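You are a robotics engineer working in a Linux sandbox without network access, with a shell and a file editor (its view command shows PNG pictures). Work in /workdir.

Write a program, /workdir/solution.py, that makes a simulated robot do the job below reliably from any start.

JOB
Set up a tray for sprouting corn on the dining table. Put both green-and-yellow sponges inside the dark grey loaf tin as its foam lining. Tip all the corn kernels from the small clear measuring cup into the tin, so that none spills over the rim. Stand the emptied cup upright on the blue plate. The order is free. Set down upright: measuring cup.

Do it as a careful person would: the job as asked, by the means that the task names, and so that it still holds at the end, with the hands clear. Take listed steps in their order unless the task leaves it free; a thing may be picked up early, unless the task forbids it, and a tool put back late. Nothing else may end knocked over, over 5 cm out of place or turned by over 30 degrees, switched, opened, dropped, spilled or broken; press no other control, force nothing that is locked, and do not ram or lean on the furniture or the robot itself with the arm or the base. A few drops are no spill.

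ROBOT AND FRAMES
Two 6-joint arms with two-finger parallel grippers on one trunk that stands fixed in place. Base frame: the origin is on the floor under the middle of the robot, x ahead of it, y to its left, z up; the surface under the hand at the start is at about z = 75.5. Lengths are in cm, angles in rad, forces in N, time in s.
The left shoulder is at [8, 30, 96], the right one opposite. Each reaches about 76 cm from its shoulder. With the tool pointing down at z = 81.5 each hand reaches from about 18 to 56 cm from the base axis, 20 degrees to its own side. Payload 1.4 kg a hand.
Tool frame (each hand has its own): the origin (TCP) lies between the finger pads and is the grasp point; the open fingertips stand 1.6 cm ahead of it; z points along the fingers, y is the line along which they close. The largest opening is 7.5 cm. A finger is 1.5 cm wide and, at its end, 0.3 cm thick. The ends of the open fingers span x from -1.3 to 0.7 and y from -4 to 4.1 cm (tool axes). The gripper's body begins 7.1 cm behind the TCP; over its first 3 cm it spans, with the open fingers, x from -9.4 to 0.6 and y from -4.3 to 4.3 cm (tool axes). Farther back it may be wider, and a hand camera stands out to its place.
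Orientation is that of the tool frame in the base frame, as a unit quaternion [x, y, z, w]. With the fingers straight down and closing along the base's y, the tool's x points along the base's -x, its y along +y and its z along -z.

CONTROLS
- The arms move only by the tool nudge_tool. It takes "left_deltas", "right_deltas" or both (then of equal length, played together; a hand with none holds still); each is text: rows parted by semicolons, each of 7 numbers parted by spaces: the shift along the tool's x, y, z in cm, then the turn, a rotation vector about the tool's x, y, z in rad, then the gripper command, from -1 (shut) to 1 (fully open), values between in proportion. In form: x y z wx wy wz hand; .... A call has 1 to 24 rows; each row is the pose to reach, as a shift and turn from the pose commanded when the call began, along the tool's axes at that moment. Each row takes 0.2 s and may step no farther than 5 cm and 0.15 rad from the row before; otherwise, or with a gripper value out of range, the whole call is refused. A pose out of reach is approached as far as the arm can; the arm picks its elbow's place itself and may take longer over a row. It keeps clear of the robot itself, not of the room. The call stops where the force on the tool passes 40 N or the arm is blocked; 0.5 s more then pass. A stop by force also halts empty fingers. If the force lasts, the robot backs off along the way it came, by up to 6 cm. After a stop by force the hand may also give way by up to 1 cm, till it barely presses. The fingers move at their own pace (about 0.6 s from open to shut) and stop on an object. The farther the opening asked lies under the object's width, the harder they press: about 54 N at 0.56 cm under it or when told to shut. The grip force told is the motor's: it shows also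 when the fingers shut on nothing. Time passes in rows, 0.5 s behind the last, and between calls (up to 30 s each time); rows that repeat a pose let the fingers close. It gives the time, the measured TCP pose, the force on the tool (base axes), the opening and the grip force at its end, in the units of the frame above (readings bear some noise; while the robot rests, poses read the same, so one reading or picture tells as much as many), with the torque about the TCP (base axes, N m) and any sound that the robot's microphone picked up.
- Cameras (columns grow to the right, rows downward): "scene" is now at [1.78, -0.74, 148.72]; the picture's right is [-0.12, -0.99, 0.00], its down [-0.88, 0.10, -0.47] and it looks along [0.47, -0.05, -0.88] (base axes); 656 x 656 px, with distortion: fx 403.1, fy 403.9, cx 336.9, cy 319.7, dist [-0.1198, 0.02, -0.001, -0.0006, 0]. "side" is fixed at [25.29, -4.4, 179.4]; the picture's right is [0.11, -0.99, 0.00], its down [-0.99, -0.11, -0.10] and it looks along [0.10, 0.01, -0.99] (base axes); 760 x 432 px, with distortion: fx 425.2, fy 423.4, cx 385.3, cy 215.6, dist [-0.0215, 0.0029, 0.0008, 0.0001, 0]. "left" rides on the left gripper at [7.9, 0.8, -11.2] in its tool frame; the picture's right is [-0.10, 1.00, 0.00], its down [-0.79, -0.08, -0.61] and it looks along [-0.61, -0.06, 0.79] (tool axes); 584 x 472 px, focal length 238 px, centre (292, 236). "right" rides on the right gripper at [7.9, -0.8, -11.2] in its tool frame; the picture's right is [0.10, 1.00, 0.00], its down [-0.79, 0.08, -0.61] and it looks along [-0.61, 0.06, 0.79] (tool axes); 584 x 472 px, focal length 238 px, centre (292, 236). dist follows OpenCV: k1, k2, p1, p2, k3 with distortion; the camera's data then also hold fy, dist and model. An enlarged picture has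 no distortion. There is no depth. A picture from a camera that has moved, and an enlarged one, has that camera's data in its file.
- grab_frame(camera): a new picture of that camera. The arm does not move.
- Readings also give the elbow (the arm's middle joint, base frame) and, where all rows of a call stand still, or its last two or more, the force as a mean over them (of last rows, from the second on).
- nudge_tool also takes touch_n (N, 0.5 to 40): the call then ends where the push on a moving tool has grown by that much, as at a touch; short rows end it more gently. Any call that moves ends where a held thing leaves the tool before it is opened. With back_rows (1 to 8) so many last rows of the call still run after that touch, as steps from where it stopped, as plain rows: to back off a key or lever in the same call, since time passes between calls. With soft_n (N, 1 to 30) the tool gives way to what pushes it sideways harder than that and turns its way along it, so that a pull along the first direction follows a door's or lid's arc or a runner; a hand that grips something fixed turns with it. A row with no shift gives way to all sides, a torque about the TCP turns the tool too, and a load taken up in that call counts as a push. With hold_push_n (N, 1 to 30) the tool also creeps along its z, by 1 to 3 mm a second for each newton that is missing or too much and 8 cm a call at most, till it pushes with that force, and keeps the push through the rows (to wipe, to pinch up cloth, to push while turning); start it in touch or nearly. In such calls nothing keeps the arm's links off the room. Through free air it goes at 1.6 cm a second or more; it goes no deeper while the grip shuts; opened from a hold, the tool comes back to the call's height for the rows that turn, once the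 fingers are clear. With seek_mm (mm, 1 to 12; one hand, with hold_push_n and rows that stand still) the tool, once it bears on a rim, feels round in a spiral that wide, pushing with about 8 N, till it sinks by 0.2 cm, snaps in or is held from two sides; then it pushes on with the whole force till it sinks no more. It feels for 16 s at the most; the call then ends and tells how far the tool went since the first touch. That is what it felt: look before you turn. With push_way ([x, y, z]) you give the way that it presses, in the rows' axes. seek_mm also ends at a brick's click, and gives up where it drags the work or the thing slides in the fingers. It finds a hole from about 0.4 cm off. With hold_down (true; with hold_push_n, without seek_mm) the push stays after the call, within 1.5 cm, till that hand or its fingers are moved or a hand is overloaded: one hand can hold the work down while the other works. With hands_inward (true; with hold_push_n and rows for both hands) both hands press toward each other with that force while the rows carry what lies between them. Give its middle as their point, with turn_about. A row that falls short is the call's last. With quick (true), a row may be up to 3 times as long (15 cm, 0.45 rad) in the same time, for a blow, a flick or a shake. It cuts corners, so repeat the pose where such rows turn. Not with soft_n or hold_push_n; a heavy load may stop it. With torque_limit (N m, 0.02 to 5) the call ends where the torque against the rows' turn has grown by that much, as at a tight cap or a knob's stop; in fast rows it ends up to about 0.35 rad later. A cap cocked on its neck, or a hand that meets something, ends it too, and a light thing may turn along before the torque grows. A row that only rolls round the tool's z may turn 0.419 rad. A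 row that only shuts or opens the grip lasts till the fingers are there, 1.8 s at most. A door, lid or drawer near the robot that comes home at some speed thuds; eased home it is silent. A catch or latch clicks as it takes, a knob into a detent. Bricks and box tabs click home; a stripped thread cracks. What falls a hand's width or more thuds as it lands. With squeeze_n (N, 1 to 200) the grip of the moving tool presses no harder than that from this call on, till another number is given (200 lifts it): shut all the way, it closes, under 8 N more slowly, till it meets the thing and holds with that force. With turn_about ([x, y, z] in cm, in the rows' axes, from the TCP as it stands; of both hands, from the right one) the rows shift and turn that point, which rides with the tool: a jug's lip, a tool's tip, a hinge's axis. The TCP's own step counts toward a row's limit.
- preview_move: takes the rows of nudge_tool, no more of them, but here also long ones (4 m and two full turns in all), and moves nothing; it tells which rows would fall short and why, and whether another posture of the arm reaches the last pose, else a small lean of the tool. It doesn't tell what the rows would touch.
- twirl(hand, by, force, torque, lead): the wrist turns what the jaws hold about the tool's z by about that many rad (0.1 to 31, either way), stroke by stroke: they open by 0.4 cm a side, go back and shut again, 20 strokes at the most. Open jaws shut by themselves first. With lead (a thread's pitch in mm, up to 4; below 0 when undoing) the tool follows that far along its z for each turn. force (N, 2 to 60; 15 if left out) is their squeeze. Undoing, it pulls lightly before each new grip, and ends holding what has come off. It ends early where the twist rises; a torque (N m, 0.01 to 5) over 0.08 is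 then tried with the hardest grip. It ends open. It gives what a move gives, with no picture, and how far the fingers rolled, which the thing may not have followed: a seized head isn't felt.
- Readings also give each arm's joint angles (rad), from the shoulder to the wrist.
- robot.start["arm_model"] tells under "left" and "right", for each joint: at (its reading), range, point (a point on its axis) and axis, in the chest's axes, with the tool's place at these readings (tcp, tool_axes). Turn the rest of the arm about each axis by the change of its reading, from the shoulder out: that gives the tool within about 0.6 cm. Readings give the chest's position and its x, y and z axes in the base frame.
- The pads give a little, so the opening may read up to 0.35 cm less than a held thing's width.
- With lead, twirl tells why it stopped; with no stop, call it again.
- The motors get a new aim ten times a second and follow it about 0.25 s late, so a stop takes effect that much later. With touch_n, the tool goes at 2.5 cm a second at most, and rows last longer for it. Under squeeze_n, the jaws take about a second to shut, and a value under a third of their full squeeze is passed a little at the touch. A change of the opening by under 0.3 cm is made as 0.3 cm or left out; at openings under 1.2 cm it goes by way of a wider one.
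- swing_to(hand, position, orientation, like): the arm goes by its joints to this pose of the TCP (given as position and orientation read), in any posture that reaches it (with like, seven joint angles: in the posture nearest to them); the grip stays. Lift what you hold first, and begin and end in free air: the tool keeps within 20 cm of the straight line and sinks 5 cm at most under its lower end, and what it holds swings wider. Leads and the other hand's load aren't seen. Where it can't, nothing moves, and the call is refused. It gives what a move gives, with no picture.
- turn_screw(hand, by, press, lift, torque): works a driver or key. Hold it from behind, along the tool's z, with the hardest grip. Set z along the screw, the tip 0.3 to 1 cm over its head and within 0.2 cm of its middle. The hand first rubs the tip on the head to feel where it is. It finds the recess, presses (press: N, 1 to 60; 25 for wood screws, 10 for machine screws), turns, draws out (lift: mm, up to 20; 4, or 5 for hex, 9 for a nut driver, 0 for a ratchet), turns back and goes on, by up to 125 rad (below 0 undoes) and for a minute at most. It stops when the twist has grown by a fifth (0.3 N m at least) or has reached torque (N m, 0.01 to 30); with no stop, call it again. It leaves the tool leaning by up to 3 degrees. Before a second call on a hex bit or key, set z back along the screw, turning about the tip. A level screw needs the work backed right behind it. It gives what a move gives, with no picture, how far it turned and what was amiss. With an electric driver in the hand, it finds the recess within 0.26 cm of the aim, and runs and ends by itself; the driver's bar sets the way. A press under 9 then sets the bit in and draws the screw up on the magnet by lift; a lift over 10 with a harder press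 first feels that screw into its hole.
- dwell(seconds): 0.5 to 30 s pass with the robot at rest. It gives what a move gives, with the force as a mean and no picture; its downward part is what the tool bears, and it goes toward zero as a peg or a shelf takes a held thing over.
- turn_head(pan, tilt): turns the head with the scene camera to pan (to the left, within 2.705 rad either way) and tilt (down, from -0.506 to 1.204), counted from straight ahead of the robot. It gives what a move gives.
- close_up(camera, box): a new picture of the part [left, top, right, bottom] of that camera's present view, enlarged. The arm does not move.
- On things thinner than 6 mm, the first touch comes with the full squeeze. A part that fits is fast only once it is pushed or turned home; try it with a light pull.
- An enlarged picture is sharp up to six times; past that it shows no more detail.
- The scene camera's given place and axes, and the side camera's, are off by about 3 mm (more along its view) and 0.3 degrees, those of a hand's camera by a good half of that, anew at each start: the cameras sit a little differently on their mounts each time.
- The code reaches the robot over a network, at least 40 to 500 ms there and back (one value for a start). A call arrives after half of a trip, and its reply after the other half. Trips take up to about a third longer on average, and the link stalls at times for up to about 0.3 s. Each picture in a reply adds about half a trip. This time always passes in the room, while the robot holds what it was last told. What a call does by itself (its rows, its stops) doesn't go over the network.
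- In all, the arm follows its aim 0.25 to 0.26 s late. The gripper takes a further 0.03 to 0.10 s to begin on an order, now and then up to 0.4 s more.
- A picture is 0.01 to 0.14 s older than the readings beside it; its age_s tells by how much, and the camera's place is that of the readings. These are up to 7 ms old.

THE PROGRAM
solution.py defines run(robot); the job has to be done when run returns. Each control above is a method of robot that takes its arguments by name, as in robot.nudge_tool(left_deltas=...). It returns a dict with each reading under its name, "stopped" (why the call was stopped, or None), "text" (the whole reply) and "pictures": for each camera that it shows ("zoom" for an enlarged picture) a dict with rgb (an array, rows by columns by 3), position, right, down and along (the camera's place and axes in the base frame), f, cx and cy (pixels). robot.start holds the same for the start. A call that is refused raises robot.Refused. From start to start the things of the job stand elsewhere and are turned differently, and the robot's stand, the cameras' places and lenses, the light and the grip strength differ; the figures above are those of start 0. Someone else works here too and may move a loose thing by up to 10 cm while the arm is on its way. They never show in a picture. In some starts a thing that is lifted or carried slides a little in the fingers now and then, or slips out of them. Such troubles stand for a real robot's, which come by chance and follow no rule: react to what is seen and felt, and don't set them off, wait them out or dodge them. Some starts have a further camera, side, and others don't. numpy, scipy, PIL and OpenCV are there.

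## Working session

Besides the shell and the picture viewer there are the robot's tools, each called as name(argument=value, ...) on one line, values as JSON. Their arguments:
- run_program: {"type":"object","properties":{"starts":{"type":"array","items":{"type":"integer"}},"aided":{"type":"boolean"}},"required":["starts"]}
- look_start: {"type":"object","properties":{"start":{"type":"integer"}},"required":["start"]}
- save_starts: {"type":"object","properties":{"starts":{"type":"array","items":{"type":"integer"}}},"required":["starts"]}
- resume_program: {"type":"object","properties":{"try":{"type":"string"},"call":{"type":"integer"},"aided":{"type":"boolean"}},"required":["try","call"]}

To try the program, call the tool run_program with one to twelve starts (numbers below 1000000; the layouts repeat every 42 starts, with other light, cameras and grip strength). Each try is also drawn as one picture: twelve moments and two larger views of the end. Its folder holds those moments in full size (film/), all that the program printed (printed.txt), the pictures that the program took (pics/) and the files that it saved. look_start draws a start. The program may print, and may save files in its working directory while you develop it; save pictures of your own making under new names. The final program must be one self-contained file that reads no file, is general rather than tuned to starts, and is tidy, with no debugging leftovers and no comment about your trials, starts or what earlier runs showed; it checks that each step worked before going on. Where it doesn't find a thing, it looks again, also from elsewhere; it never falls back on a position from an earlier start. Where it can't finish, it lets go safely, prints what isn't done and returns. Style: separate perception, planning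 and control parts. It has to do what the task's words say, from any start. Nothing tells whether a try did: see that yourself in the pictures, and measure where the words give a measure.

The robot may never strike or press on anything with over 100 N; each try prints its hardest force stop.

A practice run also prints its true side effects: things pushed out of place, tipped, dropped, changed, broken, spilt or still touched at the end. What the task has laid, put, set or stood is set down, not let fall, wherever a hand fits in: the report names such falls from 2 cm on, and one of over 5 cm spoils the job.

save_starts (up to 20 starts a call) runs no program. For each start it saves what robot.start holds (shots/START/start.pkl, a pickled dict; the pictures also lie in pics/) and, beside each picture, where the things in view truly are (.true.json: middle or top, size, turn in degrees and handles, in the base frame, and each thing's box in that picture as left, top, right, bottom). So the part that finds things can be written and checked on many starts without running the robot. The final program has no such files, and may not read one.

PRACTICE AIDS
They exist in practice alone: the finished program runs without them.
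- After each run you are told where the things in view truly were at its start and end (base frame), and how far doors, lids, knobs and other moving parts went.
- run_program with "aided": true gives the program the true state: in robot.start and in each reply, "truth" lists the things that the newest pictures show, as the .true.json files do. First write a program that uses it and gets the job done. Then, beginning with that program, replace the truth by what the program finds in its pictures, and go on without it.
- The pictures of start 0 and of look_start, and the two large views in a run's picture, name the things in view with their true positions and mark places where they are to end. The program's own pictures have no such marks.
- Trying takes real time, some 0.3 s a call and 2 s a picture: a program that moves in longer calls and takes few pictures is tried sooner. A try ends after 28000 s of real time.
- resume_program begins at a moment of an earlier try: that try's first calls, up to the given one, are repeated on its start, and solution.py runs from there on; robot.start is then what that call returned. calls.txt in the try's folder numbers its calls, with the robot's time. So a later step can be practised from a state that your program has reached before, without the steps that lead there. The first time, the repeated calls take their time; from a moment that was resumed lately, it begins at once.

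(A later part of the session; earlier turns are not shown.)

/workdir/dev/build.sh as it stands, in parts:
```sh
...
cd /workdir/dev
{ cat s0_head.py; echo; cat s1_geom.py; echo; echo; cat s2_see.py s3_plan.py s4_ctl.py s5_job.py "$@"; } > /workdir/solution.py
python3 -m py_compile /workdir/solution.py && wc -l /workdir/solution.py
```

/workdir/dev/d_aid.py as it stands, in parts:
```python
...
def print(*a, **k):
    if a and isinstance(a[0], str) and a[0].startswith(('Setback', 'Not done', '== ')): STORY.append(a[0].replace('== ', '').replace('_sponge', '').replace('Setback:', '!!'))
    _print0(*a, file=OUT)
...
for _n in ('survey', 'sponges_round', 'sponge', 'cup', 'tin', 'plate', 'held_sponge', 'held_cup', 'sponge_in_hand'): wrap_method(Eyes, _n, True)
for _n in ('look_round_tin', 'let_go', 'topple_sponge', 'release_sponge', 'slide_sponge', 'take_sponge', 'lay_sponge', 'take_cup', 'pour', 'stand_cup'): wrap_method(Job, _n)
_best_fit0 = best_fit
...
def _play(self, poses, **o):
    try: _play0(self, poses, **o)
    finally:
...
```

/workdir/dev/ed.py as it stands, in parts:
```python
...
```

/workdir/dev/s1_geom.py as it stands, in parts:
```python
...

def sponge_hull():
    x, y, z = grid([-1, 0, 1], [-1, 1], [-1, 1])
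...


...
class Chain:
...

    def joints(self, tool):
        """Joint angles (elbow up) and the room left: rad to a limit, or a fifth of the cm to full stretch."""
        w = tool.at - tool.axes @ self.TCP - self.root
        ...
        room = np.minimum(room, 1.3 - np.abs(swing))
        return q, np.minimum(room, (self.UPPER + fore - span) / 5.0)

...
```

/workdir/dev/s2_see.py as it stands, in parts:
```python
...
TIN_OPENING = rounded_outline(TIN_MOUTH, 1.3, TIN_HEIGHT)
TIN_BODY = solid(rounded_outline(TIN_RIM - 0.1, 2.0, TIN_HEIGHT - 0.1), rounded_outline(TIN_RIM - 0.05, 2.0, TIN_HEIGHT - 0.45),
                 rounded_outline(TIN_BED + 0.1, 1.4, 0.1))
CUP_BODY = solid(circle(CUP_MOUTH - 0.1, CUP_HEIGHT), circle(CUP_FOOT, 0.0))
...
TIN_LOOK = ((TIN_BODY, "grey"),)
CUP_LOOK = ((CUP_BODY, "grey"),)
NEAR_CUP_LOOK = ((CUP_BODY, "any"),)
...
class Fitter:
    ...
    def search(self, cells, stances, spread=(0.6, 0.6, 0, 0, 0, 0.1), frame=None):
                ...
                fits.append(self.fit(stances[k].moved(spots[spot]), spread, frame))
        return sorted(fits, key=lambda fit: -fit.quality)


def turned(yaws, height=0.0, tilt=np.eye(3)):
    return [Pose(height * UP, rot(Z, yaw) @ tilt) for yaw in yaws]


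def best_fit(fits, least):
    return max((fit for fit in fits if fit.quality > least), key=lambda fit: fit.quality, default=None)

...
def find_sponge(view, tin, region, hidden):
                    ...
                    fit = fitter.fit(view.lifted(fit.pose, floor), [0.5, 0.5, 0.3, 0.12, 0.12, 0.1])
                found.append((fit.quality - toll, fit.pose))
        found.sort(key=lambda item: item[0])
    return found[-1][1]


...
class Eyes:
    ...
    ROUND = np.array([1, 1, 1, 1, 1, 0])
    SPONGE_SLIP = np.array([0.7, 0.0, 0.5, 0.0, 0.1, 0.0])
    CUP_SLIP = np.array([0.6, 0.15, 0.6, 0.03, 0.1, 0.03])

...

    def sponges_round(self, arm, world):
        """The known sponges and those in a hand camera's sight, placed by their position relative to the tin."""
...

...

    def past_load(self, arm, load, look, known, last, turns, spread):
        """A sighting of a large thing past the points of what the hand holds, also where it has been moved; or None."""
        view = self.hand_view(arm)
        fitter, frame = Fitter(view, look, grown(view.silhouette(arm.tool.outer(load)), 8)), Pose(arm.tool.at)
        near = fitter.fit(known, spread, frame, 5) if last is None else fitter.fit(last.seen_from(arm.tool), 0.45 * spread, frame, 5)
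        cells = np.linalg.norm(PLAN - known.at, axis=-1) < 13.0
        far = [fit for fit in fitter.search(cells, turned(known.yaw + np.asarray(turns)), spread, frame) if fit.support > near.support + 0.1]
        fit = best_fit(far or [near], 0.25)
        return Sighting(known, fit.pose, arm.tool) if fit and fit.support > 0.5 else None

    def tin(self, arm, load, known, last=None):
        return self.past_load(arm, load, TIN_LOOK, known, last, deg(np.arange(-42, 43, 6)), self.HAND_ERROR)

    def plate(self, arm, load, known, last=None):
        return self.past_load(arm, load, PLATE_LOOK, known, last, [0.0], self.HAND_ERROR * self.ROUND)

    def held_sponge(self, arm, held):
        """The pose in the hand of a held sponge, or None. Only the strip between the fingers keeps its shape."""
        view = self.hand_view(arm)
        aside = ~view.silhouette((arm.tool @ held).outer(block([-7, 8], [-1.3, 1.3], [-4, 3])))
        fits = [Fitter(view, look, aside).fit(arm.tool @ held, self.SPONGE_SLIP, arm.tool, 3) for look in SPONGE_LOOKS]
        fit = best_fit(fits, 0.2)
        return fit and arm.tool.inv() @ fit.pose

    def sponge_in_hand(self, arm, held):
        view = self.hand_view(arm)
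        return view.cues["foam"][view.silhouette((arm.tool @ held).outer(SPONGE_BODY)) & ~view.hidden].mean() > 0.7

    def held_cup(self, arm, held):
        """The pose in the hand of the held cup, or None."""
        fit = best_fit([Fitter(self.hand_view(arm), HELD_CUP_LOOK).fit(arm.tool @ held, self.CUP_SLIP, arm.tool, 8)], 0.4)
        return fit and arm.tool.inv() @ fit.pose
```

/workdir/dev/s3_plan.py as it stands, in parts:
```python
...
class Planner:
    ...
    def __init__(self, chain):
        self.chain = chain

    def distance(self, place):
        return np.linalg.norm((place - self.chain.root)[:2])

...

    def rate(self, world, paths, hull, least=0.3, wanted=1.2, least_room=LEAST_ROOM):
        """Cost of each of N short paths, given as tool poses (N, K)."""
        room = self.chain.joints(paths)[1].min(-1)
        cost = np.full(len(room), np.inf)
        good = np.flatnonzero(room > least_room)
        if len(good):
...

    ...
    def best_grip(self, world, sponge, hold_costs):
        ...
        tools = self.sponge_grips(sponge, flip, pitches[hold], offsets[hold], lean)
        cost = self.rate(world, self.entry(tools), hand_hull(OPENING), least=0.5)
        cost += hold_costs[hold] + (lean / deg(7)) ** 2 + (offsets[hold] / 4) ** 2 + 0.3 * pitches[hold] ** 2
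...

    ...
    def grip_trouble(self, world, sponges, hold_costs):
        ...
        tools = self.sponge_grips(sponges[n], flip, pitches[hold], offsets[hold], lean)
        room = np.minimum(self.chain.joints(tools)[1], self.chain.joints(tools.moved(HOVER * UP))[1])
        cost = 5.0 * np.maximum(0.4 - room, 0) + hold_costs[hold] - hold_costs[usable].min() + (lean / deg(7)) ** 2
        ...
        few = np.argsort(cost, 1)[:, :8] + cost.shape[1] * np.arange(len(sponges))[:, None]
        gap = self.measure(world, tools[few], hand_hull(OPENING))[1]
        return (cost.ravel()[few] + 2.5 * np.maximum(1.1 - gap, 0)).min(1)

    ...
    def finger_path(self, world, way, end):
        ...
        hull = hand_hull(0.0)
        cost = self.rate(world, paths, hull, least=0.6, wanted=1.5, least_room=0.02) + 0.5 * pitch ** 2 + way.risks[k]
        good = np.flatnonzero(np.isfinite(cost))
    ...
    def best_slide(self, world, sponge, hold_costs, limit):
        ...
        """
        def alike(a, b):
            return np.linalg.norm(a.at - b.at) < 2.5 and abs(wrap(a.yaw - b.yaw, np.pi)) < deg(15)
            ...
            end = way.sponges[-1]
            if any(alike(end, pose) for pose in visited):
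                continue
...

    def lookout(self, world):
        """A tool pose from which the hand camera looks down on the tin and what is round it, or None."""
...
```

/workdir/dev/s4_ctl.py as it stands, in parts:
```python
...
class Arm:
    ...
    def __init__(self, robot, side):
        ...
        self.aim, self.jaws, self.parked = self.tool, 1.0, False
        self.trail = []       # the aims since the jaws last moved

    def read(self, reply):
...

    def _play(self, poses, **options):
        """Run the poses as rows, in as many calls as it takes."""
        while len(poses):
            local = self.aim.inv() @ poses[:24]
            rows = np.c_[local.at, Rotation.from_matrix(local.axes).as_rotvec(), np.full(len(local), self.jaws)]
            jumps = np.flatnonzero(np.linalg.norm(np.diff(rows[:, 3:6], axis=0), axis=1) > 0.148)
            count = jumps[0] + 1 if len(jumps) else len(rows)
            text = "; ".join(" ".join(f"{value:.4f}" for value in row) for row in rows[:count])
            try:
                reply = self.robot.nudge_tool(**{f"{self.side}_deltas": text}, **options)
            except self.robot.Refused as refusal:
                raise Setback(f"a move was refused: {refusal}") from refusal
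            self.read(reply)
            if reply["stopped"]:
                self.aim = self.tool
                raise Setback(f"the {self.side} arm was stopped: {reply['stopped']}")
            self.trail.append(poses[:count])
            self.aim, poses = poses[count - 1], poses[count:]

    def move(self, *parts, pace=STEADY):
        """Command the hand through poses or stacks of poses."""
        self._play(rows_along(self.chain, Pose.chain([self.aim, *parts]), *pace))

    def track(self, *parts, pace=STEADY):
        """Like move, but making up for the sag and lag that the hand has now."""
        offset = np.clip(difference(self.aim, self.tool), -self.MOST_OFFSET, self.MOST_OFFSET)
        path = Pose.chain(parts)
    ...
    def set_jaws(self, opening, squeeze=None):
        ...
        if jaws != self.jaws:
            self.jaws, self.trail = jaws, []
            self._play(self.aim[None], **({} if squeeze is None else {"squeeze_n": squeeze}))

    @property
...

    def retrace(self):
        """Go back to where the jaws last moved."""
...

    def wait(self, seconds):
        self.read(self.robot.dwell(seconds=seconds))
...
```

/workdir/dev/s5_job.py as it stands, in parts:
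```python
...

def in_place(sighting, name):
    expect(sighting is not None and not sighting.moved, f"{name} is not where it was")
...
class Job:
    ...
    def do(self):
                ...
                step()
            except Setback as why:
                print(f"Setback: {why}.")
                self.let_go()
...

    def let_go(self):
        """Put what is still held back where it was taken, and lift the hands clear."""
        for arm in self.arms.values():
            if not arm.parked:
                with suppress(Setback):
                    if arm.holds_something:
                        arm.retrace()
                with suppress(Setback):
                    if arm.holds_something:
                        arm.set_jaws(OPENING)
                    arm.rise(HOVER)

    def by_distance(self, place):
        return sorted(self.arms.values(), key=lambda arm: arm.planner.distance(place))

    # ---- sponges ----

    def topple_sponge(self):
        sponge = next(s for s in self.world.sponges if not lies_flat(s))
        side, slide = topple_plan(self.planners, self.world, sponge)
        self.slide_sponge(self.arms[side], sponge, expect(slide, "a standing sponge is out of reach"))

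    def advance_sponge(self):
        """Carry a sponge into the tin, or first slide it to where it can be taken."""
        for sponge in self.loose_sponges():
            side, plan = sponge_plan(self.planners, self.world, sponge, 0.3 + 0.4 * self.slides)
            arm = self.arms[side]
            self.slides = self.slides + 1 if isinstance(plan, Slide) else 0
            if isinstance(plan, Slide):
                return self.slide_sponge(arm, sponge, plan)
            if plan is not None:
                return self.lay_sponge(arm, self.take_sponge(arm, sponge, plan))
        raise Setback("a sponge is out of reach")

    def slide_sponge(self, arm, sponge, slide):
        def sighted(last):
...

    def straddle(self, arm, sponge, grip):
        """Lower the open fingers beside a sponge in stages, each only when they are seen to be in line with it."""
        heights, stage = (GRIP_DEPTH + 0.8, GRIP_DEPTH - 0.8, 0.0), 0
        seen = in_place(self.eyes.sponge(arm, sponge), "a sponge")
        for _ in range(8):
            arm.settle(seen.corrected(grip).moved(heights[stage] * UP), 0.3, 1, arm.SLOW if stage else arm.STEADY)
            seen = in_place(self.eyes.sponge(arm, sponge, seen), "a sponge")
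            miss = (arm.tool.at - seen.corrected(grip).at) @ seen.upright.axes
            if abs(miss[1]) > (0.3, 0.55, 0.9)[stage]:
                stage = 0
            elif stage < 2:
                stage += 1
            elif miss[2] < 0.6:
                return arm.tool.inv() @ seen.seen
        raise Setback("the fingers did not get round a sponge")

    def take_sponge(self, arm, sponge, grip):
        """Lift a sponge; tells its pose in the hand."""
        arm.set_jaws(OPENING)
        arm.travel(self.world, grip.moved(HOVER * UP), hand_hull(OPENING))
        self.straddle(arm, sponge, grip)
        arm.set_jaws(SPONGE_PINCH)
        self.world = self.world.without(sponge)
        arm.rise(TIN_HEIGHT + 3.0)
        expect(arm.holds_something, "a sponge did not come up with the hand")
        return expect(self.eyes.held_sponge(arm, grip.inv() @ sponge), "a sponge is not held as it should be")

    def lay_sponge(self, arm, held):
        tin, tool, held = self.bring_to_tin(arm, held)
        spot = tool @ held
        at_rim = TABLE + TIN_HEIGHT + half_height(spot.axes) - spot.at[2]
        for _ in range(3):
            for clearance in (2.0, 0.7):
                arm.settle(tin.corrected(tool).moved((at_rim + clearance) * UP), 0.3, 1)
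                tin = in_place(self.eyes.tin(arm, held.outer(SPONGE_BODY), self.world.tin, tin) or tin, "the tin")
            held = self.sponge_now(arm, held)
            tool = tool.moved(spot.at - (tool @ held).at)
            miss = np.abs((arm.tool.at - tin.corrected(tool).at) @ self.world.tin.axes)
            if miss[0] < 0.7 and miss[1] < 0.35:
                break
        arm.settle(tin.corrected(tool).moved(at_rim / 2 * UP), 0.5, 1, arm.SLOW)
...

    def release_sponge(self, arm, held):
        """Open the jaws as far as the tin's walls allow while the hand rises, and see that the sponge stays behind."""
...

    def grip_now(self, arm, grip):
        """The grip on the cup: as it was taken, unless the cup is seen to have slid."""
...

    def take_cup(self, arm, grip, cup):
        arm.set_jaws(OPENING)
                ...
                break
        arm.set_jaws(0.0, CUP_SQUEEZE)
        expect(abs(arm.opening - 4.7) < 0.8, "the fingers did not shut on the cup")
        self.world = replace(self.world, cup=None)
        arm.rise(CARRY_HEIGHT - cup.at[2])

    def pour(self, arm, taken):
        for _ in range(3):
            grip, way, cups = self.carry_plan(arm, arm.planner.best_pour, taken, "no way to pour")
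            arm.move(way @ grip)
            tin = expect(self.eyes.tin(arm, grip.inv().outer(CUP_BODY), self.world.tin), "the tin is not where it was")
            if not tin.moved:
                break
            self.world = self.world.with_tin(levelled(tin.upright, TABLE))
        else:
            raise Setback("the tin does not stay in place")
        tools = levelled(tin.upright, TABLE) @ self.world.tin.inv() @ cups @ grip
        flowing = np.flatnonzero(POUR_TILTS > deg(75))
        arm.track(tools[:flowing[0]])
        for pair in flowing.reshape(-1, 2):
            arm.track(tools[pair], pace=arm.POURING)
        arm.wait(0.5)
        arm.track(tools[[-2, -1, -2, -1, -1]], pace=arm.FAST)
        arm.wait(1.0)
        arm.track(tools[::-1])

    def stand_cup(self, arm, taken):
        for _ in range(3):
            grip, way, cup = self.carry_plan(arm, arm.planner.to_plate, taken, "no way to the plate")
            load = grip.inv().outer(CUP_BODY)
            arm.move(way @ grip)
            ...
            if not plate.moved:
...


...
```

```bash
cd /workdir/dev; cp -r /workdir/dev /workdir/dev_bak2; cat > e1.py <<'E'
from ed import *
# ---- geometry
sub('s1_geom.py','''    def joints(self, tool):
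        """Joint angles (elbow up) and the room left: rad to a limit, or a fifth of the cm to full stretch."""''',
'''    def joints(self, tool, spare=0.0):
        """Joint angles (elbow up) and the room left: rad to a limit, or a fifth of the cm to full stretch less `spare`."""''')
sub('s1_geom.py','(self.UPPER + fore - span) / 5.0)','(self.UPPER + fore - spare - span) / 5.0)')
sub('s1_geom.py','''def sponge_hull():''','''def sighted_hull():
    """The open hand, and the camera's line of sight to its fingers."""
    line = np.linspace(HAND_CAMERA, np.zeros(3), 20)[3:-4]
    return np.concatenate([hand_hull(OPENING), np.c_[line, np.full(len(line), -0.3)]])


def sponge_hull():''')
# ---- planning
sub('s3_plan.py','''        self.chain = chain

    def distance''','''        self.chain = chain
        self.spare = 1.0      # reach that grips leave unused, for what a look from close by corrects

    def distance''')
sub('s3_plan.py','''least=0.3, wanted=1.2, least_room=LEAST_ROOM):
        """Cost of each of N short paths, given as tool poses (N, K)."""
        room = self.chain.joints(paths)[1].min(-1)
        cost = np.full(len(room), np.inf)
        good = np.flatnonzero(room > least_room)''','''least=0.3, wanted=1.2, spare=0.0):
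        """Cost of each of N short paths, given as tool poses (N, K)."""
        room = self.chain.joints(paths, spare)[1].min(-1)
        cost = np.full(len(room), np.inf)
        good = np.flatnonzero(room > LEAST_ROOM)''')
sub('s3_plan.py',"least=0.6, wanted=1.5, least_room=0.02)","least=0.6, wanted=1.5, spare=-0.1)")
sub('s3_plan.py',"self.rate(world, self.entry(tools), hand_hull(OPENING), least=0.5)","self.rate(world, self.entry(tools), sighted_hull(), least=0.5, spare=self.spare)")
sub('s3_plan.py',"room = np.minimum(self.chain.joints(tools)[1], self.chain.joints(tools.moved(HOVER * UP))[1])","room = self.chain.joints(Pose.stack([tools, tools.moved(HOVER * UP)]), self.spare)[1].min(0)")
sub('s3_plan.py',"gap = self.measure(world, tools[few], hand_hull(OPENING))[1]","gap = self.measure(world, tools[few], sighted_hull())[1]")
E
python3 e1.py; nproc; cat > t16b.py <<'E'
import sys
sp=float(sys.argv.pop(1))
exec(open('t16.py').read().replace("PL=planners()","PL=planners()\nfor p in PL.values(): p.spare=sp"))
E
(python3 t16b.py 1 > /tmp/p1.txt &  python3 t16b.py 2.5 > /tmp/p2.txt & wait); sed 's/ ([0-9.]*s)//g' /tmp/p1.txt; grep -c STUCK /tmp/p2.txt; grep STUCK /tmp/p2.txt
```

```text
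2
0 r carry 1.9/1.8 tilt35 u4 yaw90 z2.5 | l drag [-7.  2.] 0 | l drag [-2. 10.] 0 | l push [ 3. -2.] -50 | l carry 1.1/0.9 tilt45 u-5 yaw-90 z2.5
1 r carry 1.9/1.8 tilt30 u4 yaw-90 z2.5 | l drag [-9.  3.] 0 | l carry 1.8/0.9 tilt45 u-4 yaw90 z2.5
2 l carry 1.8/1.8 tilt20 u-4 yaw90 z2.5 | l carry 0.8/0.8 tilt20 u5 yaw90 z2.5
3 r carry 8.3/7.5 tilt45 u4 yaw90 z2.5 | l drag [-9.  4.] 0 | l drag [-4.  2.] 0 | l carry 6.2/6.0 tilt50 u-4 yaw89 z4.2
4 l carry 2.1/1.8 tilt10 u-4 yaw90 z2.5 | l carry 0.9/0.8 tilt35 u5 yaw90 z2.5
5 r push [ 1. -3.] 35 | r carry 3.1/3.0 tilt40 u4 yaw-90 z2.5 | r drag [-6. -8.] 0 | r drag [-2. -3.] 0 | r carry 2.8/1.9 tilt40 u-5 yaw0 z3.4
6 l carry 1.8/1.8 tilt30 u4 yaw90 z2.5 | l drag [-7.  7.] 0 | l drag [-6. -3.] 0 | l carry 1.6/0.8 tilt40 u-4 yaw90 z2.5
7 l carry 1.8/1.8 tilt20 u-4 yaw90 z2.5 | l drag [-10.  -1.] 0 | l carry 0.8/0.8 tilt20 u5 yaw-90 z2.5
8 r carry 1.9/1.8 tilt35 u4 yaw90 z2.5 | l drag [-6.  3.] 0 | l carry 1.1/0.9 tilt45 u-5 yaw90 z2.5
9 l carry 1.8/1.8 tilt20 u-4 yaw-90 z2.5 | l drag [-10.  -2.] 0 | l carry 0.8/0.8 tilt20 u5 yaw90 z2.5
10 l carry 1.9/1.8 tilt40 u4 yaw-90 z2.5 | l push [-1. -3.] 35 | l drag [-6.  8.] 0 | l carry 2.4/0.9 tilt50 u-5 yaw90 z3.1
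11 l carry 1.8/1.8 tilt20 u-4 yaw90 z2.5 | l carry 0.8/0.8 tilt20 u5 yaw90 z2.5
12 l carry 1.9/1.8 tilt40 u4 yaw-90 z2.5 | l push [ 0. -6.] 65 | l drag [-7.  7.] 0 | l carry 1.9/0.9 tilt50 u-5 yaw90 z3.1
13 l carry 1.9/1.8 tilt40 u-4 yaw90 z2.5 | l drag [-10.   1.] 0 | l carry 0.8/0.8 tilt20 u5 yaw90 z2.5
14 l carry 1.8/1.8 tilt20 u-4 yaw-90 z2.5 | l carry 0.9/0.8 tilt35 u5 yaw-90 z2.5
15 l carry 1.8/1.8 tilt30 u4 yaw-90 z2.5 | l carry 2.0/0.9 tilt45 u-4 yaw90 z2.5
16 l carry 3.1/1.8 tilt20 u-4 yaw90 z3.1 | l carry 0.9/0.8 tilt30 u5 yaw90 z2.5
17 r carry 2.5/2.2 tilt40 u-4 yaw-90 z2.5 | l push [-2. -3.] 35 | l drag [-8.  5.] 0 | l carry 3.9/1.4 tilt46 u5 yaw-90 z2.5
18 l carry 8.5/8.3 tilt50 u-4 yaw89 z4.2 | l drag [-9.  4.] 0 | l push [2. 4.] -50 | l carry 4.5/2.0 tilt50 u4 yaw-90 z3.9
19 l carry 1.8/1.8 tilt25 u-4 yaw90 z2.5 | l drag [-7.  0.] 0 | l carry 1.1/0.8 tilt20 u5 yaw90 z2.5
20 l drag [ 2. 10.] 0 | l carry 1.8/1.8 tilt20 u-4 yaw90 z2.5 | l drag [-3. -2.] 0 | l carry 0.9/0.8 tilt30 u5 yaw-90 z2.5
21 r carry 1.9/1.8 tilt35 u4 yaw90 z2.5 | l drag [-7.  7.] 0 | l carry 2.7/0.9 tilt50 u-5 yaw90 z3.1
22 l carry 1.8/1.8 tilt20 u-4 yaw-90 z2.5 | l drag [-10.   1.] 0 | l carry 0.9/0.8 tilt30 u5 yaw-90 z2.5
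23 l carry 1.9/1.8 tilt40 u4 yaw-90 z2.5 | l drag [-10.   2.] 0 | l carry 1.1/0.9 tilt45 u-5 yaw-90 z2.5
24 r carry 4.3/3.0 tilt25 u-4 yaw-90 z2.8 | r drag [-9. -4.] 0 | r drag [-1. -7.] 0 | r carry 5.7/0.8 tilt51 u6 yaw-90 z3.1
25 r push [ 1. -3.] 35 | r carry 3.1/3.0 tilt40 u4 yaw-90 z2.5 | r push [1. 3.] -35 | r drag [-9. -4.] 0 | r carry 3.5/1.9 tilt40 u-5 yaw0 z3.3
26 l carry 2.7/2.5 tilt40 u4 yaw90 z2.5 | l drag [-9.  4.] 0 | l carry 2.1/1.7 tilt50 u-4 yaw-90 z3.2
27 l carry 1.9/1.8 tilt40 u-4 yaw-90 z2.5 | l drag [-9.  4.] 0 | l carry 1.1/0.9 tilt45 u5 yaw-90 z2.5
28 l carry 1.9/1.8 tilt40 u4 yaw90 z2.5 | l drag [-5.  9.] 0 | l carry 1.8/0.9 tilt50 u-5 yaw-90 z3.1
29 l carry 1.8/1.8 tilt20 u-4 yaw-90 z2.5 | l carry 0.8/0.8 tilt20 u5 yaw-90 z2.5
30 l carry 1.8/1.8 tilt20 u-4 yaw-90 z2.5 | l carry 1.6/0.8 tilt21 u5 yaw-90 z2.5
31 l carry 2.6/1.8 tilt0 u-4 yaw90 z3.1 | l drag [-10.  -2.] 0 | l carry 0.8/0.8 tilt20 u5 yaw90 z2.5
32 l carry 1.8/1.8 tilt20 u-4 yaw-90 z2.5 | l carry 1.1/0.8 tilt20 u5 yaw90 z2.5
33 l carry 1.9/1.8 tilt35 u4 yaw90 z2.5 | l drag [-6.  8.] 0 | l drag [-7.  1.] 0 | l carry 1.1/0.9 tilt40 u-5 yaw-90 z2.5
34 r carry 3.1/3.0 tilt40 u4 yaw-90 z2.5 | r drag [-10.  -2.] 0 | r push [ 3. -0.] -35 | r drag [-4.  2.] 0 | r carry 3.3/1.9 tilt40 u-4 yaw89 z3.5
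35 l carry 1.8/1.8 tilt20 u-4 yaw-90 z2.5 | l carry 1.8/0.8 tilt25 u5 yaw-90 z2.5
36 r carry 3.0/3.0 tilt20 u4 yaw-90 z2.5 | r drag [-1. -4.] 0 | r carry 2.8/1.9 tilt40 u-5 yaw0 z3.4
37 l carry 1.8/1.8 tilt20 u-4 yaw-90 z2.5 | l carry 1.6/0.8 tilt40 u4 yaw90 z2.5
38 l carry 1.9/1.8 tilt40 u4 yaw90 z2.5 | l drag [-7.  7.] 0 | l carry 1.1/0.9 tilt45 u-5 yaw90 z2.5
39 l carry 1.8/1.8 tilt20 u-4 yaw90 z2.5 | l carry 2.1/0.8 tilt40 u5 yaw90 z2.5
40 r carry 2.8/2.7 tilt40 u4 yaw90 z2.5 | l drag [-8.  6.] 0 | l drag [-6.  4.] 0 | l carry 3.3/1.8 tilt50 u-4 yaw-90 z3.1
41 l carry 1.8/1.8 tilt20 u-4 yaw90 z2.5 | l drag [-10.   2.] 0 | l carry 0.8/0.8 tilt20 u5 yaw-90 z2.5
0
```

```bash
cd /workdir/dev; cat > e2.py <<'E'
from ed import *
# ---- perception
f='s2_see.py'
sub(f,'''TIN_BODY = solid(rounded_outline(TIN_RIM - 0.1, 2.0, TIN_HEIGHT - 0.1), rounded_outline(TIN_RIM - 0.05, 2.0, TIN_HEIGHT - 0.45),
                 rounded_outline(TIN_BED + 0.1, 1.4, 0.1))''','''TIN_EDGE = rounded_outline(TIN_RIM - 0.05, 2.0, TIN_HEIGHT - 0.45)
TIN_BODY = solid(rounded_outline(TIN_RIM - 0.1, 2.0, TIN_HEIGHT - 0.1), TIN_EDGE, rounded_outline(TIN_BED + 0.1, 1.4, 0.1))''')
sub(f,'''CUP_LOOK = ((CUP_BODY, "grey"),)''','''NEAR_TIN_LOOK = TIN_LOOK + ((TIN_OPENING, "any"), (TIN_EDGE, "any"))
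CUP_LOOK = ((CUP_BODY, "grey"),)''')
sub(f,'''        return sorted(fits, key=lambda fit: -fit.quality)

''','''        return sorted(fits, key=lambda fit: -fit.quality)

    def follow(self, near, known, turns, spread, frame=None):
        """The pose of the fit `near`, or of a clearly better one where the thing may have been moved to; or None."""
        far = self.search(np.linalg.norm(PLAN - known.at, axis=-1) < 13.0, turned(known.yaw + turns), spread, frame)
        fit = best_fit([fit for fit in far if fit.support > near.support + 0.1] or [near], 0.25)
        return fit.pose if fit and fit.support > 0.55 else None

''')
sub(f,'''                found.append((fit.quality - toll, fit.pose))
''','''                if not inside and lies_flat(fit.pose):
                    fit.pose = view.lifted(fit.pose, TABLE + SPONGE[2] - fit.pose.at[2])
                found.append((fit.quality - toll, fit.pose))
''')
between(f,'    def past_load(','    def sponge_in_hand','''    def past_load(self, arm, load, look, known, last, turns, spread):
        """A sighting of a large thing past the points of what the hand holds, also where it has been moved; or None.

        Where the hand camera does not show it, the head camera tells whether it has stayed in place.
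        """
        view, frame = self.hand_view(arm), Pose(arm.tool.at)
        fitter = Fitter(view, look, grown(view.silhouette(arm.tool.outer(load)), 8))
        guess, doubt = (known, spread) if last is None else (last.seen_from(arm.tool), 0.45 * spread)
        seen = fitter.follow(fitter.fit(guess, doubt, frame, 5), known, turns, spread, frame)
        if seen is not None:
            return Sighting(known, seen, arm.tool)
        fitter, spread = Fitter(self.head_view(), look), spread * self.ON_TABLE
        seen = fitter.follow(fitter.fit(known, spread), known, turns, spread)
        sighting = seen and Sighting(known, seen, arm.tool)
        return last if last and sighting and not sighting.moved else sighting

    def tin(self, arm, load, known, last=None):
        return self.past_load(arm, load, NEAR_TIN_LOOK, known, last, deg(np.arange(-42, 43, 6)), self.HAND_ERROR)

    def plate(self, arm, load, known, last=None):
        return self.past_load(arm, load, PLATE_LOOK, known, last, np.zeros(1), self.HAND_ERROR * self.ROUND)

    def held_sponge(self, arm, held):
        """The pose in the hand of a held sponge, or None. Only the strip between the fingers keeps its shape."""
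        view, guess = self.hand_view(arm), arm.tool @ held.moved(self.PINCHED)
        aside = ~view.silhouette(guess.outer(block([-7, 8], [-1.3, 1.3], [-4, 3])))
        fit = best_fit([Fitter(view, look, aside).fit(guess, self.SPONGE_SLIP, arm.tool, 3) for look in SPONGE_LOOKS], 0.2)
        return fit and (arm.tool.inv() @ fit.pose).moved(-self.PINCHED)

''')
s=open(f).read(); s=s[:s.index('    def held_cup')]+'''    def held_cup(self, arm, held):
        """The pose in the hand of the held cup: the given one, unless another fits the picture clearly better."""
        fitter = Fitter(self.hand_view(arm), HELD_CUP_LOOK)
        kept, slid = (fitter.fit(arm.tool @ held, share * self.CUP_SLIP, arm.tool, 8) for share in (0.25, 1.0))
        return arm.tool.inv() @ slid.pose if slid.support > max(kept.support + 0.25, 0.7) else held
'''
open(f,'w').write(s)
sub(f,'''    SPONGE_SLIP =''','''    ON_TABLE = np.array([0.5, 0.5, 0, 0, 0, 1])
    PINCHED = np.array([0.0, 0.0, 0.45])      # how much farther along the fingers a pinched sponge seems to be
    SPONGE_SLIP =''')
sub(f,'''    def sponges_round(self''','''    def check_over(self, world):
        """The world with the tin and the plate where the head camera shows them past the arms."""
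        view = self.head_view()
        return replace(world.with_tin(find_tin(view) or world.tin), plate=find_plate(view) or world.plate)

    def sponges_round(self''')

# ---- planning
f='s3_plan.py'
sub(f,'''    def lookout(self''','''    def way_down(self, world, tool, level, hull):
        """Poses that swing a raised load round the shoulder and lower it over a free place, or None.

        With the tool at the height `level`, the load would stand on the table.
        """
        swing, inward = grid(deg(np.arange(-60, 61, 5)), [0.0, 5.0, 10.0, -5.0])
        share, radial = np.minimum(np.arange(11) / 7, 1.0), tool.at - self.chain.root
        turns = rot(Z, swing[:, None] * share)
        at = self.chain.root + apply(turns, radial - (inward[:, None] * share)[..., None] * unit(radial * [1, 1, 0]))
        at[:, -4:, 2] = np.linspace(tool.at[2], level + 2.0, 4)
        paths, ends = Pose(at, turns @ tool.axes), at[:, -1] + (TABLE + 1.0 - level - 2.0) * UP
        cost = self.rate(world, paths[:, 1:], hull, least=0.5, wanted=2.0) + np.abs(swing) + 0.05 * np.abs(inward)
        cost += 3.0 * shortfall(world.things_distance(ends), 14.0) + np.where(world.top(ends) > 8.0, 0.0, np.inf)
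        return paths[cost.argmin()] if np.isfinite(cost.min()) else None

    def lookout(self''')

# ---- control
f='s4_ctl.py'
sub(f,'''        self.trail = []       # the aims since the jaws last moved
''','''        self.taken_at, self.laden_hull = None, None       # of the last thing taken
''')
between(f,'    def _play(','    def track(','''    def _play(self, poses, **options):
        """Run the first of the poses as the rows of one call; tells the poses that are left and whether it was cut short."""
        local = self.aim.inv() @ poses[:24]
        rows = np.c_[local.at, Rotation.from_matrix(local.axes).as_rotvec(), np.full(len(local), self.jaws)]
        jumps = np.flatnonzero(np.linalg.norm(np.diff(rows[:, 3:6], axis=0), axis=1) > 0.148)
        count = jumps[0] + 1 if len(jumps) else len(rows)
        text = "; ".join(" ".join(f"{value:.4f}" for value in row) for row in rows[:count])
        try:
            reply = self.robot.nudge_tool(**{f"{self.side}_deltas": text}, **options)
        except self.robot.Refused as refusal:
            raise Setback(f"a move was refused: {refusal}") from refusal
        self.read(reply)
        stop = reply["stopped"]
        self.aim = self.tool if stop else poses[count - 1]
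        if stop and not ("held thing" in stop and self.holds_something):
            raise Setback(f"the {self.side} arm was stopped: {stop}")
        done = np.linalg.norm(poses.at[:count] - self.tool.at, axis=1).argmin() + 1 if stop else count
        return poses[done:], bool(stop)

    def move(self, *parts, pace=STEADY):
        """Command the hand through poses or stacks of poses."""
        poses, afresh = Pose.chain(parts), True
        while len(poses):
            poses, afresh = self._play(rows_along(self.chain, Pose.chain([self.aim, poses]), *pace) if afresh else poses)

''')
sub(f,'''            self.jaws, self.trail = jaws, []
            self._play(self.aim[None], **({} if squeeze is None else {"squeeze_n": squeeze}))
''','''            self.jaws = jaws
            self._play(self.aim[None], **({} if squeeze is None else {"squeeze_n": squeeze}))

    def take(self, laden_hull, opening, squeeze=None):
        self.taken_at, self.laden_hull = self.tool, laden_hull
        self.set_jaws(opening, squeeze)
''')
between(f,'    def retrace(','    def wait(','''    def lift_load(self):
        """Raise what is held above the things on the table, and right it as it stood when it was taken."""
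        self.rise(max(self.taken_at.at[2] + TIN_HEIGHT + 4.0 - self.tool.at[2], 3.0))
        leaning = self.tool.axes @ self.taken_at.axes.T @ UP
        turn = unit(np.cross(leaning, UP)) * np.arccos(np.clip(leaning[2], -1.0, 1.0))
        self.move(Pose(self.aim.at, Rotation.from_rotvec(turn).as_matrix() @ self.aim.axes))

''')

# ---- job
f='s5_job.py'
between(f,'    def let_go(','    def by_distance','''    def let_go(self):
        """Set down what is still held, and lift the hands clear."""
        for arm in self.arms.values():
            if not arm.parked:
                if arm.holds_something:
                    self.put_down(arm)
                with suppress(Setback):
                    arm.rise(HOVER)

    def put_down(self, arm):
        """Stand a load on a free part of the table or, with no way to one, on what is under it."""
        level = arm.taken_at.at[2]
        with suppress(Setback):
            arm.lift_load()
            self.world = self.eyes.check_over(self.world)
            arm.track(expect(arm.planner.way_down(self.world, arm.tool, level, arm.laden_hull), "no free place"))
        with suppress(Setback):
            arm.lower_to_rest(arm.tool.at[2] - level + 3.0)
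        with suppress(Setback):
            arm.set_jaws(OPENING)

    def sight_tin(self, arm, load, last=None):
        """A sighting of the tin; where it has been moved, the world follows."""
        tin = expect(self.eyes.tin(arm, load, self.world.tin, last), "the tin is out of sight")
        if tin.moved:
            self.world = self.world.with_tin(levelled(tin.upright, TABLE))
        return tin

    def sight_plate(self, arm, load, last=None):
        plate = expect(self.eyes.plate(arm, load, self.world.plate, last), "the plate is out of sight")
        if plate.moved:
            self.world = replace(self.world, plate=levelled(plate.upright, TABLE))
        return plate

''')
sub(f,'''        raise Setback("a sponge is out of reach")
''','''        for planner in self.planners.values():
            planner.spare = max(planner.spare - 1.0, 0.0)
        raise Setback("a sponge is out of reach")
''')
between(f,'    def straddle(','    def release_sponge','''    def straddle(self, arm, sponge, grip):
        """Lower the open fingers beside a sponge in stages, each only when they are seen to be in line with it."""
        heights, stage = (GRIP_DEPTH + 0.8, GRIP_DEPTH - 0.8, 0.0), 0
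        seen = in_place(self.eyes.sponge(arm, sponge), "a sponge")
        for _ in range(8):
            goal = seen.corrected(grip).moved(heights[stage] * UP)
            if arm.chain.joints(goal, 0.0)[1] < 0.0:
                break
            arm.settle(goal, 0.3, 1, arm.SLOW if stage else arm.STEADY)
            seen = in_place(self.eyes.sponge(arm, sponge, seen) or (seen if stage == 2 else None), "a sponge")
            miss = (arm.tool.at - seen.corrected(grip).at) @ seen.upright.axes
            if abs(miss[1]) > (0.3, 0.55, 0.9)[stage]:
                stage = 0
            elif stage < 2:
                stage += 1
            elif miss[2] < 0.6:
                return
        arm.planner.spare += 1.5
        raise Setback("the fingers did not get round a sponge")

    def take_sponge(self, arm, sponge, grip):
        """Lift a sponge; tells its pose in the hand."""
        held = grip.inv() @ sponge
        arm.set_jaws(OPENING)
        arm.travel(self.world, grip.moved(HOVER * UP), hand_hull(OPENING))
        self.straddle(arm, sponge, grip)
        self.world = self.world.without(sponge)
        arm.take(np.concatenate([hand_hull(SPONGE_PINCH), carried(sponge_hull(), held)]), SPONGE_PINCH)
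        arm.rise(TIN_HEIGHT + 3.0)
        expect(arm.holds_something, "a sponge did not come up with the hand")
        return expect(self.eyes.held_sponge(arm, held), "a sponge is not held as it should be")

    def lay_sponge(self, arm, held):
        """Carry the held sponge into the tin, starting over where the tin is moved or the sponge slides."""
        for _ in range(4):
            tool = expect(lining_pose(self.planners, arm.side, self.world, held), "no way to lay the sponge as it is held")
            arm.travel(self.world, arm.planner.raised(tool, TIN_HEIGHT + 2.5)[-1], arm.laden_hull, arm.STEADY)
            goal, held = self.line_up(arm, tool, held)
            if goal is not None:
                arm.settle(goal.moved((arm.tool.at[2] - goal.at[2]) / 2 * UP), 0.5, 1, arm.SLOW)
                arm.settle(goal, 0.5, 1, arm.SLOW)
                return self.release_sponge(arm, held)
            arm.rise(2.5)
        raise Setback("the tin or the sponge does not stay in place")

    def line_up(self, arm, tool, planned):
        """Bring the sponge down to the rim, in line with the spot where `tool` would lay it as planned.

        Tells the readings at which to let go, or None where that plan no longer fits, and the present hold.
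        """
        spot, held, tin, low = tool @ planned, planned, None, False
        at_rim = TABLE + TIN_HEIGHT + half_height(spot.axes) - spot.at[2]
        for look in range(7):
            expect(arm.holds_something, "the sponge is not in the hand")
            held = self.eyes.held_sponge(arm, held) or held
            tin = self.sight_tin(arm, held.outer(SPONGE_BODY), tin)
            if tin.moved or not alike(held, planned, 1.0, deg(10)):
                return None, held
            goal = tin.corrected(tool.moved(spot.at - (tool @ held).at))
            miss = np.abs((arm.tool.at - goal.at) @ self.world.tin.axes)
            if look == 6 or low and miss[0] < 0.7 and miss[1] < 0.35:
                return goal, held
            low = look % 2 == 1
            arm.settle(goal.moved((at_rim + (0.7 if low else 2.0)) * UP), 0.3, 1)

''')
between(f,'    def grip_now(','    def take_cup','''    def carry_plan(self, arm, plan, taken, complaint):
        """Plan the held cup's next way by the grip that it has slid to, else by the one it was taken with: grip and plan."""
        expect(arm.holds_something, "the cup is not in the hand")
        for grip in (self.eyes.held_cup(arm, taken.inv()).inv(), taken):
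            found = plan(self.world, levelled(arm.tool @ grip.inv()), grip)
            if found is not None:
                return grip, *found
        raise Setback(complaint)

''')
sub(f,'''        arm.set_jaws(0.0, CUP_SQUEEZE)
        expect(abs(arm.opening - 4.7) < 0.8, "the fingers did not shut on the cup")
        self.world = replace(self.world, cup=None)
''','''        self.world = replace(self.world, cup=None)
        arm.take(arm.planner.laden_hull(grip), 0.0, CUP_SQUEEZE)
        expect(abs(arm.opening - 4.7) < 0.8, "the fingers did not shut on the cup")
''')
between(f,'    def pour(','def run(robot)','''    def pour(self, arm, taken):
        """Tilt the cup over the tin as far as the corn stays in, see that the tin is still there, and tip it out."""
        dry = int((POUR_TILTS < deg(75)).sum())
        for _ in range(4):
            grip, way, cups = self.carry_plan(arm, arm.planner.best_pour, taken, "no way to pour")
            load = grip.inv().outer(CUP_BODY)
            arm.move(way @ grip)
            tin = self.sight_tin(arm, load)
            if tin.moved:
                continue
            tools = levelled(tin.upright, TABLE) @ self.world.tin.inv() @ cups @ grip
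            arm.track(tools[:dry])
            later = self.sight_tin(arm, load)
            if not later.moved and alike(later.upright, tin.upright, 2.5, deg(12)):
                return self.tip_out(arm, tools, dry)
            arm.track(tools[:dry][::-1])
        raise Setback("the tin does not stay in place")

    @staticmethod
    def tip_out(arm, tools, dry):
        for first in range(dry, len(tools), 2):
            arm.track(tools[first:first + 2], pace=arm.POURING)
        arm.wait(0.5)
        arm.track(tools[[-2, -1, -2, -1, -1]], pace=arm.FAST)
        arm.wait(1.0)
        arm.track(tools[::-1])

    def stand_cup(self, arm, taken):
        for _ in range(4):
            grip, way, cup = self.carry_plan(arm, arm.planner.to_plate, taken, "no way to the plate")
            arm.move(way @ grip)
            if self.hover_over_plate(arm, cup, grip):
                expect(arm.lower_to_rest(4.5), "the cup did not come to rest on the plate")
                arm.set_jaws(OPENING)
                return arm.rise(9.0)
            arm.rise(CARRY_HEIGHT - (arm.tool @ grip.inv()).at[2])
        raise Setback("the plate does not stay in place")

    def hover_over_plate(self, arm, cup, grip):
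        """Bring the held cup to just above its pose on the plate; tells whether the plate is still under it."""
        load = grip.inv().outer(CUP_BODY)
        plate = self.sight_plate(arm, load)
        for height, tries, pace in ((4.0, 2, arm.STEADY), (1.3, 1, arm.SLOW)):
            if not plate.moved:
                arm.settle(plate.corrected(cup @ grip).moved(height * UP), 0.5, tries, pace)
                plate = self.sight_plate(arm, load, plate)
        return not plate.moved and np.linalg.norm((plate.corrected(cup @ grip).at - arm.tool.at)[:2]) < 2.0


''')
sub(f,'''def in_place(''','''def alike(pose, other, shift, turn):
    change = difference(pose, other)
    return np.linalg.norm(change[:3]) < shift and np.linalg.norm(change[3:]) < turn


def in_place(''')
sub(f,'''            except Setback as why:
                print(f"Setback: {why}.")''','''            except (Setback, ValueError, cv2.error) as why:
                print(f"Setback: {why}.")''')
sub(f,"arm.chain.joints(goal, 0.0)[1]","arm.chain.joints(goal)[1]")
sub('s3_plan.py',"        def alike(a, b):","        def same(a, b):")
sub('s3_plan.py',"any(alike(end, pose)","any(same(end, pose)")
sub('d_aid.py',"    try: _play0(self, poses, **o)","    try: return _play0(self, poses, **o)")
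sub('d_aid.py',"'look_round_tin', 'let_go',","'look_round_tin', 'let_go', 'put_down',")
sub('d_aid.py',"    if a and isinstance(a[0], str) and a[0].startswith(('Setback',","    if a and isinstance(a[0], str) and a[0].startswith('Setback'): traceback.print_exc(limit=-3, file=OUT)\n    if a and isinstance(a[0], str) and a[0].startswith(('Setback',")
E
python3 e2.py && ./build.sh d_aid.py; cat t32.py
```

```text
1988 /workdir/solution.py
from replay import *
import glob,os
for p in sorted(glob.glob('/workdir/runs/02[5-9]*/log.pkl')):
    run=p.split('/')[-2]; L=log(run); o=[]
    for k,e in enumerate(L):
        if e['tag']!='held_cup': continue
        R=Replay(L,k); arm=R.arm[e['cam']]; held=Pose(*e['args'][1]); v=R.hand_view(arm)
        F=Fitter(v,HELD_CUP_LOOK)
        a=F.fit(arm.tool@held,R.CUP_SLIP,arm.tool,8); b=F.fit(arm.tool@held,0.4*R.CUP_SLIP,arm.tool,4)
        t=[t for t in e['truth'] if t['name']=='measuring beaker'][0]
        def d(f):
            g=arm.tool@held; m=g.inv()@f.pose; c=m.outer(np.array([[0,0,5.3]]))[0]-[0,0,5.3]
            return f'{c[0]:+.1f},{c[2]:+.1f},{np.degrees(Rotation.from_matrix(m.axes).as_rotvec()[1]):+.0f} s{f.support:.2f}'
        o.append(f"[{d(a)} / {b.support:.2f} t{t['tilt']} dz{t['centre'][2]-(arm.tool@held).at[2]-3.75:+.1f}]")
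    if o: print(run[4:],'p%+.0f'%(np.sign(held.axes[0,2])),' '.join(o))
```

```bash
cd /workdir/dev; sed -i 's/0.4\*R.CUP_SLIP,arm.tool,4/0.25*R.CUP_SLIP,arm.tool,8/' t32.py; python3 t32.py | cut -c1-220
```

```text
start17 p+1 [+0.3,+0.3,+2 s0.88 / 0.78 t1 dz+0.2] [+0.4,+0.4,+1 s1.00 / 0.94 t3 dz+0.3] [+0.3,+0.2,+0 s0.99 / 0.96 t3 dz+0.3]
start45 p+1 [+0.1,+0.5,+2 s0.89 / 0.84 t1 dz-0.3] [+0.1,+0.6,+3 s1.00 / 0.86 t2 dz-0.3] [+0.2,+0.4,+4 s0.89 / 0.83 t2 dz-0.2]
start47 p-1 [-0.5,-0.6,-9 s0.71 / 0.51 t5 dz-0.6] [-0.1,+0.4,-8 s0.78 / 0.42 t7 dz+0.6] [+0.0,+0.4,-7 s0.84 / 0.39 t7 dz+0.5]
start60 p-1 [-0.3,-0.2,-1 s0.67 / 0.59 t1 dz-0.2] [-0.1,-0.2,-2 s0.75 / 0.74 t2 dz-0.4] [-0.5,-0.2,+14 s0.73 / 0.33 t2 dz+0.3] [-0.4,+0.0,-1 s0.75 / 0.67 t1 dz-0.0] [-0.4,+0.1,-1 s0.78 / 0.69 t4 dz-0.2] [-0.4,+0.1,-2 s0.
start66 p+1 [-0.0,+0.4,+0 s0.91 / 0.85 t0 dz+0.5] [-0.2,+0.4,-2 s1.00 / 0.95 t3 dz+0.7] [-0.3,-0.2,-3 s0.91 / 0.68 t3 dz-0.3]
start67 p+1 [+0.2,+0.2,+0 s0.95 / 0.74 t1 dz+0.2] [+0.4,+0.6,+2 s1.00 / 0.61 t1 dz+0.5] [+0.2,+0.9,+1 s0.97 / 0.64 t4 dz+1.0]
start68 p-1 [-0.2,-0.0,+6 s0.58 / 0.57 t2 dz-0.0] [-0.3,+0.1,-1 s0.62 / 0.61 t3 dz+0.4] [-0.1,-0.1,+13 s0.61 / 0.47 t2 dz+0.5]
start82 p+1 [+0.2,+0.9,+2 s0.89 / 0.68 t1 dz+0.0] [+0.3,+0.5,+1 s1.00 / 0.81 t3 dz+0.1] [+0.2,+0.5,-0 s1.00 / 1.00 t4 dz+0.2]
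start43 p+1 [-0.1,+0.3,-2 s0.82 / 0.74 t1 dz+1.0] [+0.1,+0.5,-1 s1.00 / 0.99 t2 dz+0.8] [-0.0,-0.0,-2 s0.97 / 0.97 t1 dz+0.9]
start44 p-1 [-0.1,+0.0,+0 s0.65 / 0.56 t1 dz+0.6] [-0.1,+0.1,-0 s0.64 / 0.63 t5 dz+0.7] [-0.1,+0.1,-1 s0.75 / 0.69 t3 dz+0.2]
start46 p-1 [-0.4,+0.1,+6 s0.58 / 0.53 t2 dz-0.5] [-0.5,+0.3,-3 s0.82 / 0.76 t4 dz+1.1] [-0.5,+0.2,-4 s0.83 / 0.62 t3 dz+0.6]
start48 p-1 [-0.1,-0.1,+13 s0.64 / 0.60 t2 dz+0.7] [+0.1,+0.0,+13 s0.67 / 0.65 t5 dz-0.3] [-0.6,+0.1,+4 s0.69 / 0.48 t4 dz+0.7]
start50 p+1 [+0.1,+0.3,+1 s0.84 / 0.84 t2 dz-0.5] [+0.2,+0.5,+2 s0.96 / 0.91 t2 dz-0.6] [+0.3,+0.6,+3 s0.92 / 0.87 t1 dz-0.4]
start51 p-1 [-0.1,-0.1,-1 s0.56 / 0.55 t1 dz+0.0] [-0.3,-0.0,-1 s0.64 / 0.65 t0 dz+0.1] [-0.2,-0.0,-1 s0.78 / 0.78 t1 dz-0.2]
start52 p+1 [+0.1,+0.6,+3 s0.85 / 0.85 t1 dz-0.6] [+0.1,+0.5,+1 s1.00 / 0.86 t1 dz-0.5] [-0.0,+0.0,+1 s0.94 / 0.87 t0 dz-0.6]
start53 p-1 [+0.3,+0.1,-0 s0.63 / 0.63 t2 dz-0.9] [-0.3,-0.1,-1 s0.63 / 0.64 t5 dz-0.6] [-0.4,-0.1,-3 s0.84 / 0.83 t1 dz-0.9]
```

run_program(starts=[49], aided=true)

```text
start 49: the program ran to its end; ended at 242 s after 140 calls; force stops 0; side effects: none; picture: runs/028_start49/film.png
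truly, at the start (base frame, cm): sponge middle [28.4, 29.1, 77.1]; loaf tin middle [44.0, 37.0, 79.0], turned -90.0 degrees; sponge middle [53.0, 58.4, 77.1]; measuring beaker middle [53.6, 17.8, 79.3], turned -24.0 degrees; side plate middle [32.0, 11.0, 76.6], turned -90.0 degrees; salt shaker middle [64.5, 19.3, 81.5], turned -90.0 degrees; serving turntable middle [67.0, 30.0, 77.7], turned to -0.0 degrees (shut 0.0, open 360.0); pepper shaker middle [69.7, 19.3, 81.5], turned -90.0 degrees; juice glass middle [55.0, 70.0, 80.0], turned -90.0 degrees
truly, at the end (base frame, cm): sponge middle [44.0, 32.7, 78.1]; loaf tin middle [44.0, 37.0, 79.0], turned -90.0 degrees; sponge middle [44.0, 42.2, 78.1]; measuring beaker middle [33.1, 11.0, 79.8], turned -38.0 degrees; side plate middle [32.0, 11.0, 76.6], turned -90.0 degrees
truly, parts that move: serving turntable turns from 0 (shut) to 360 (open) degrees: -0 at the start, -0 to -0 on the way, -0 at the end
take lay release slide take lay release take_cup pour stand_cup
```

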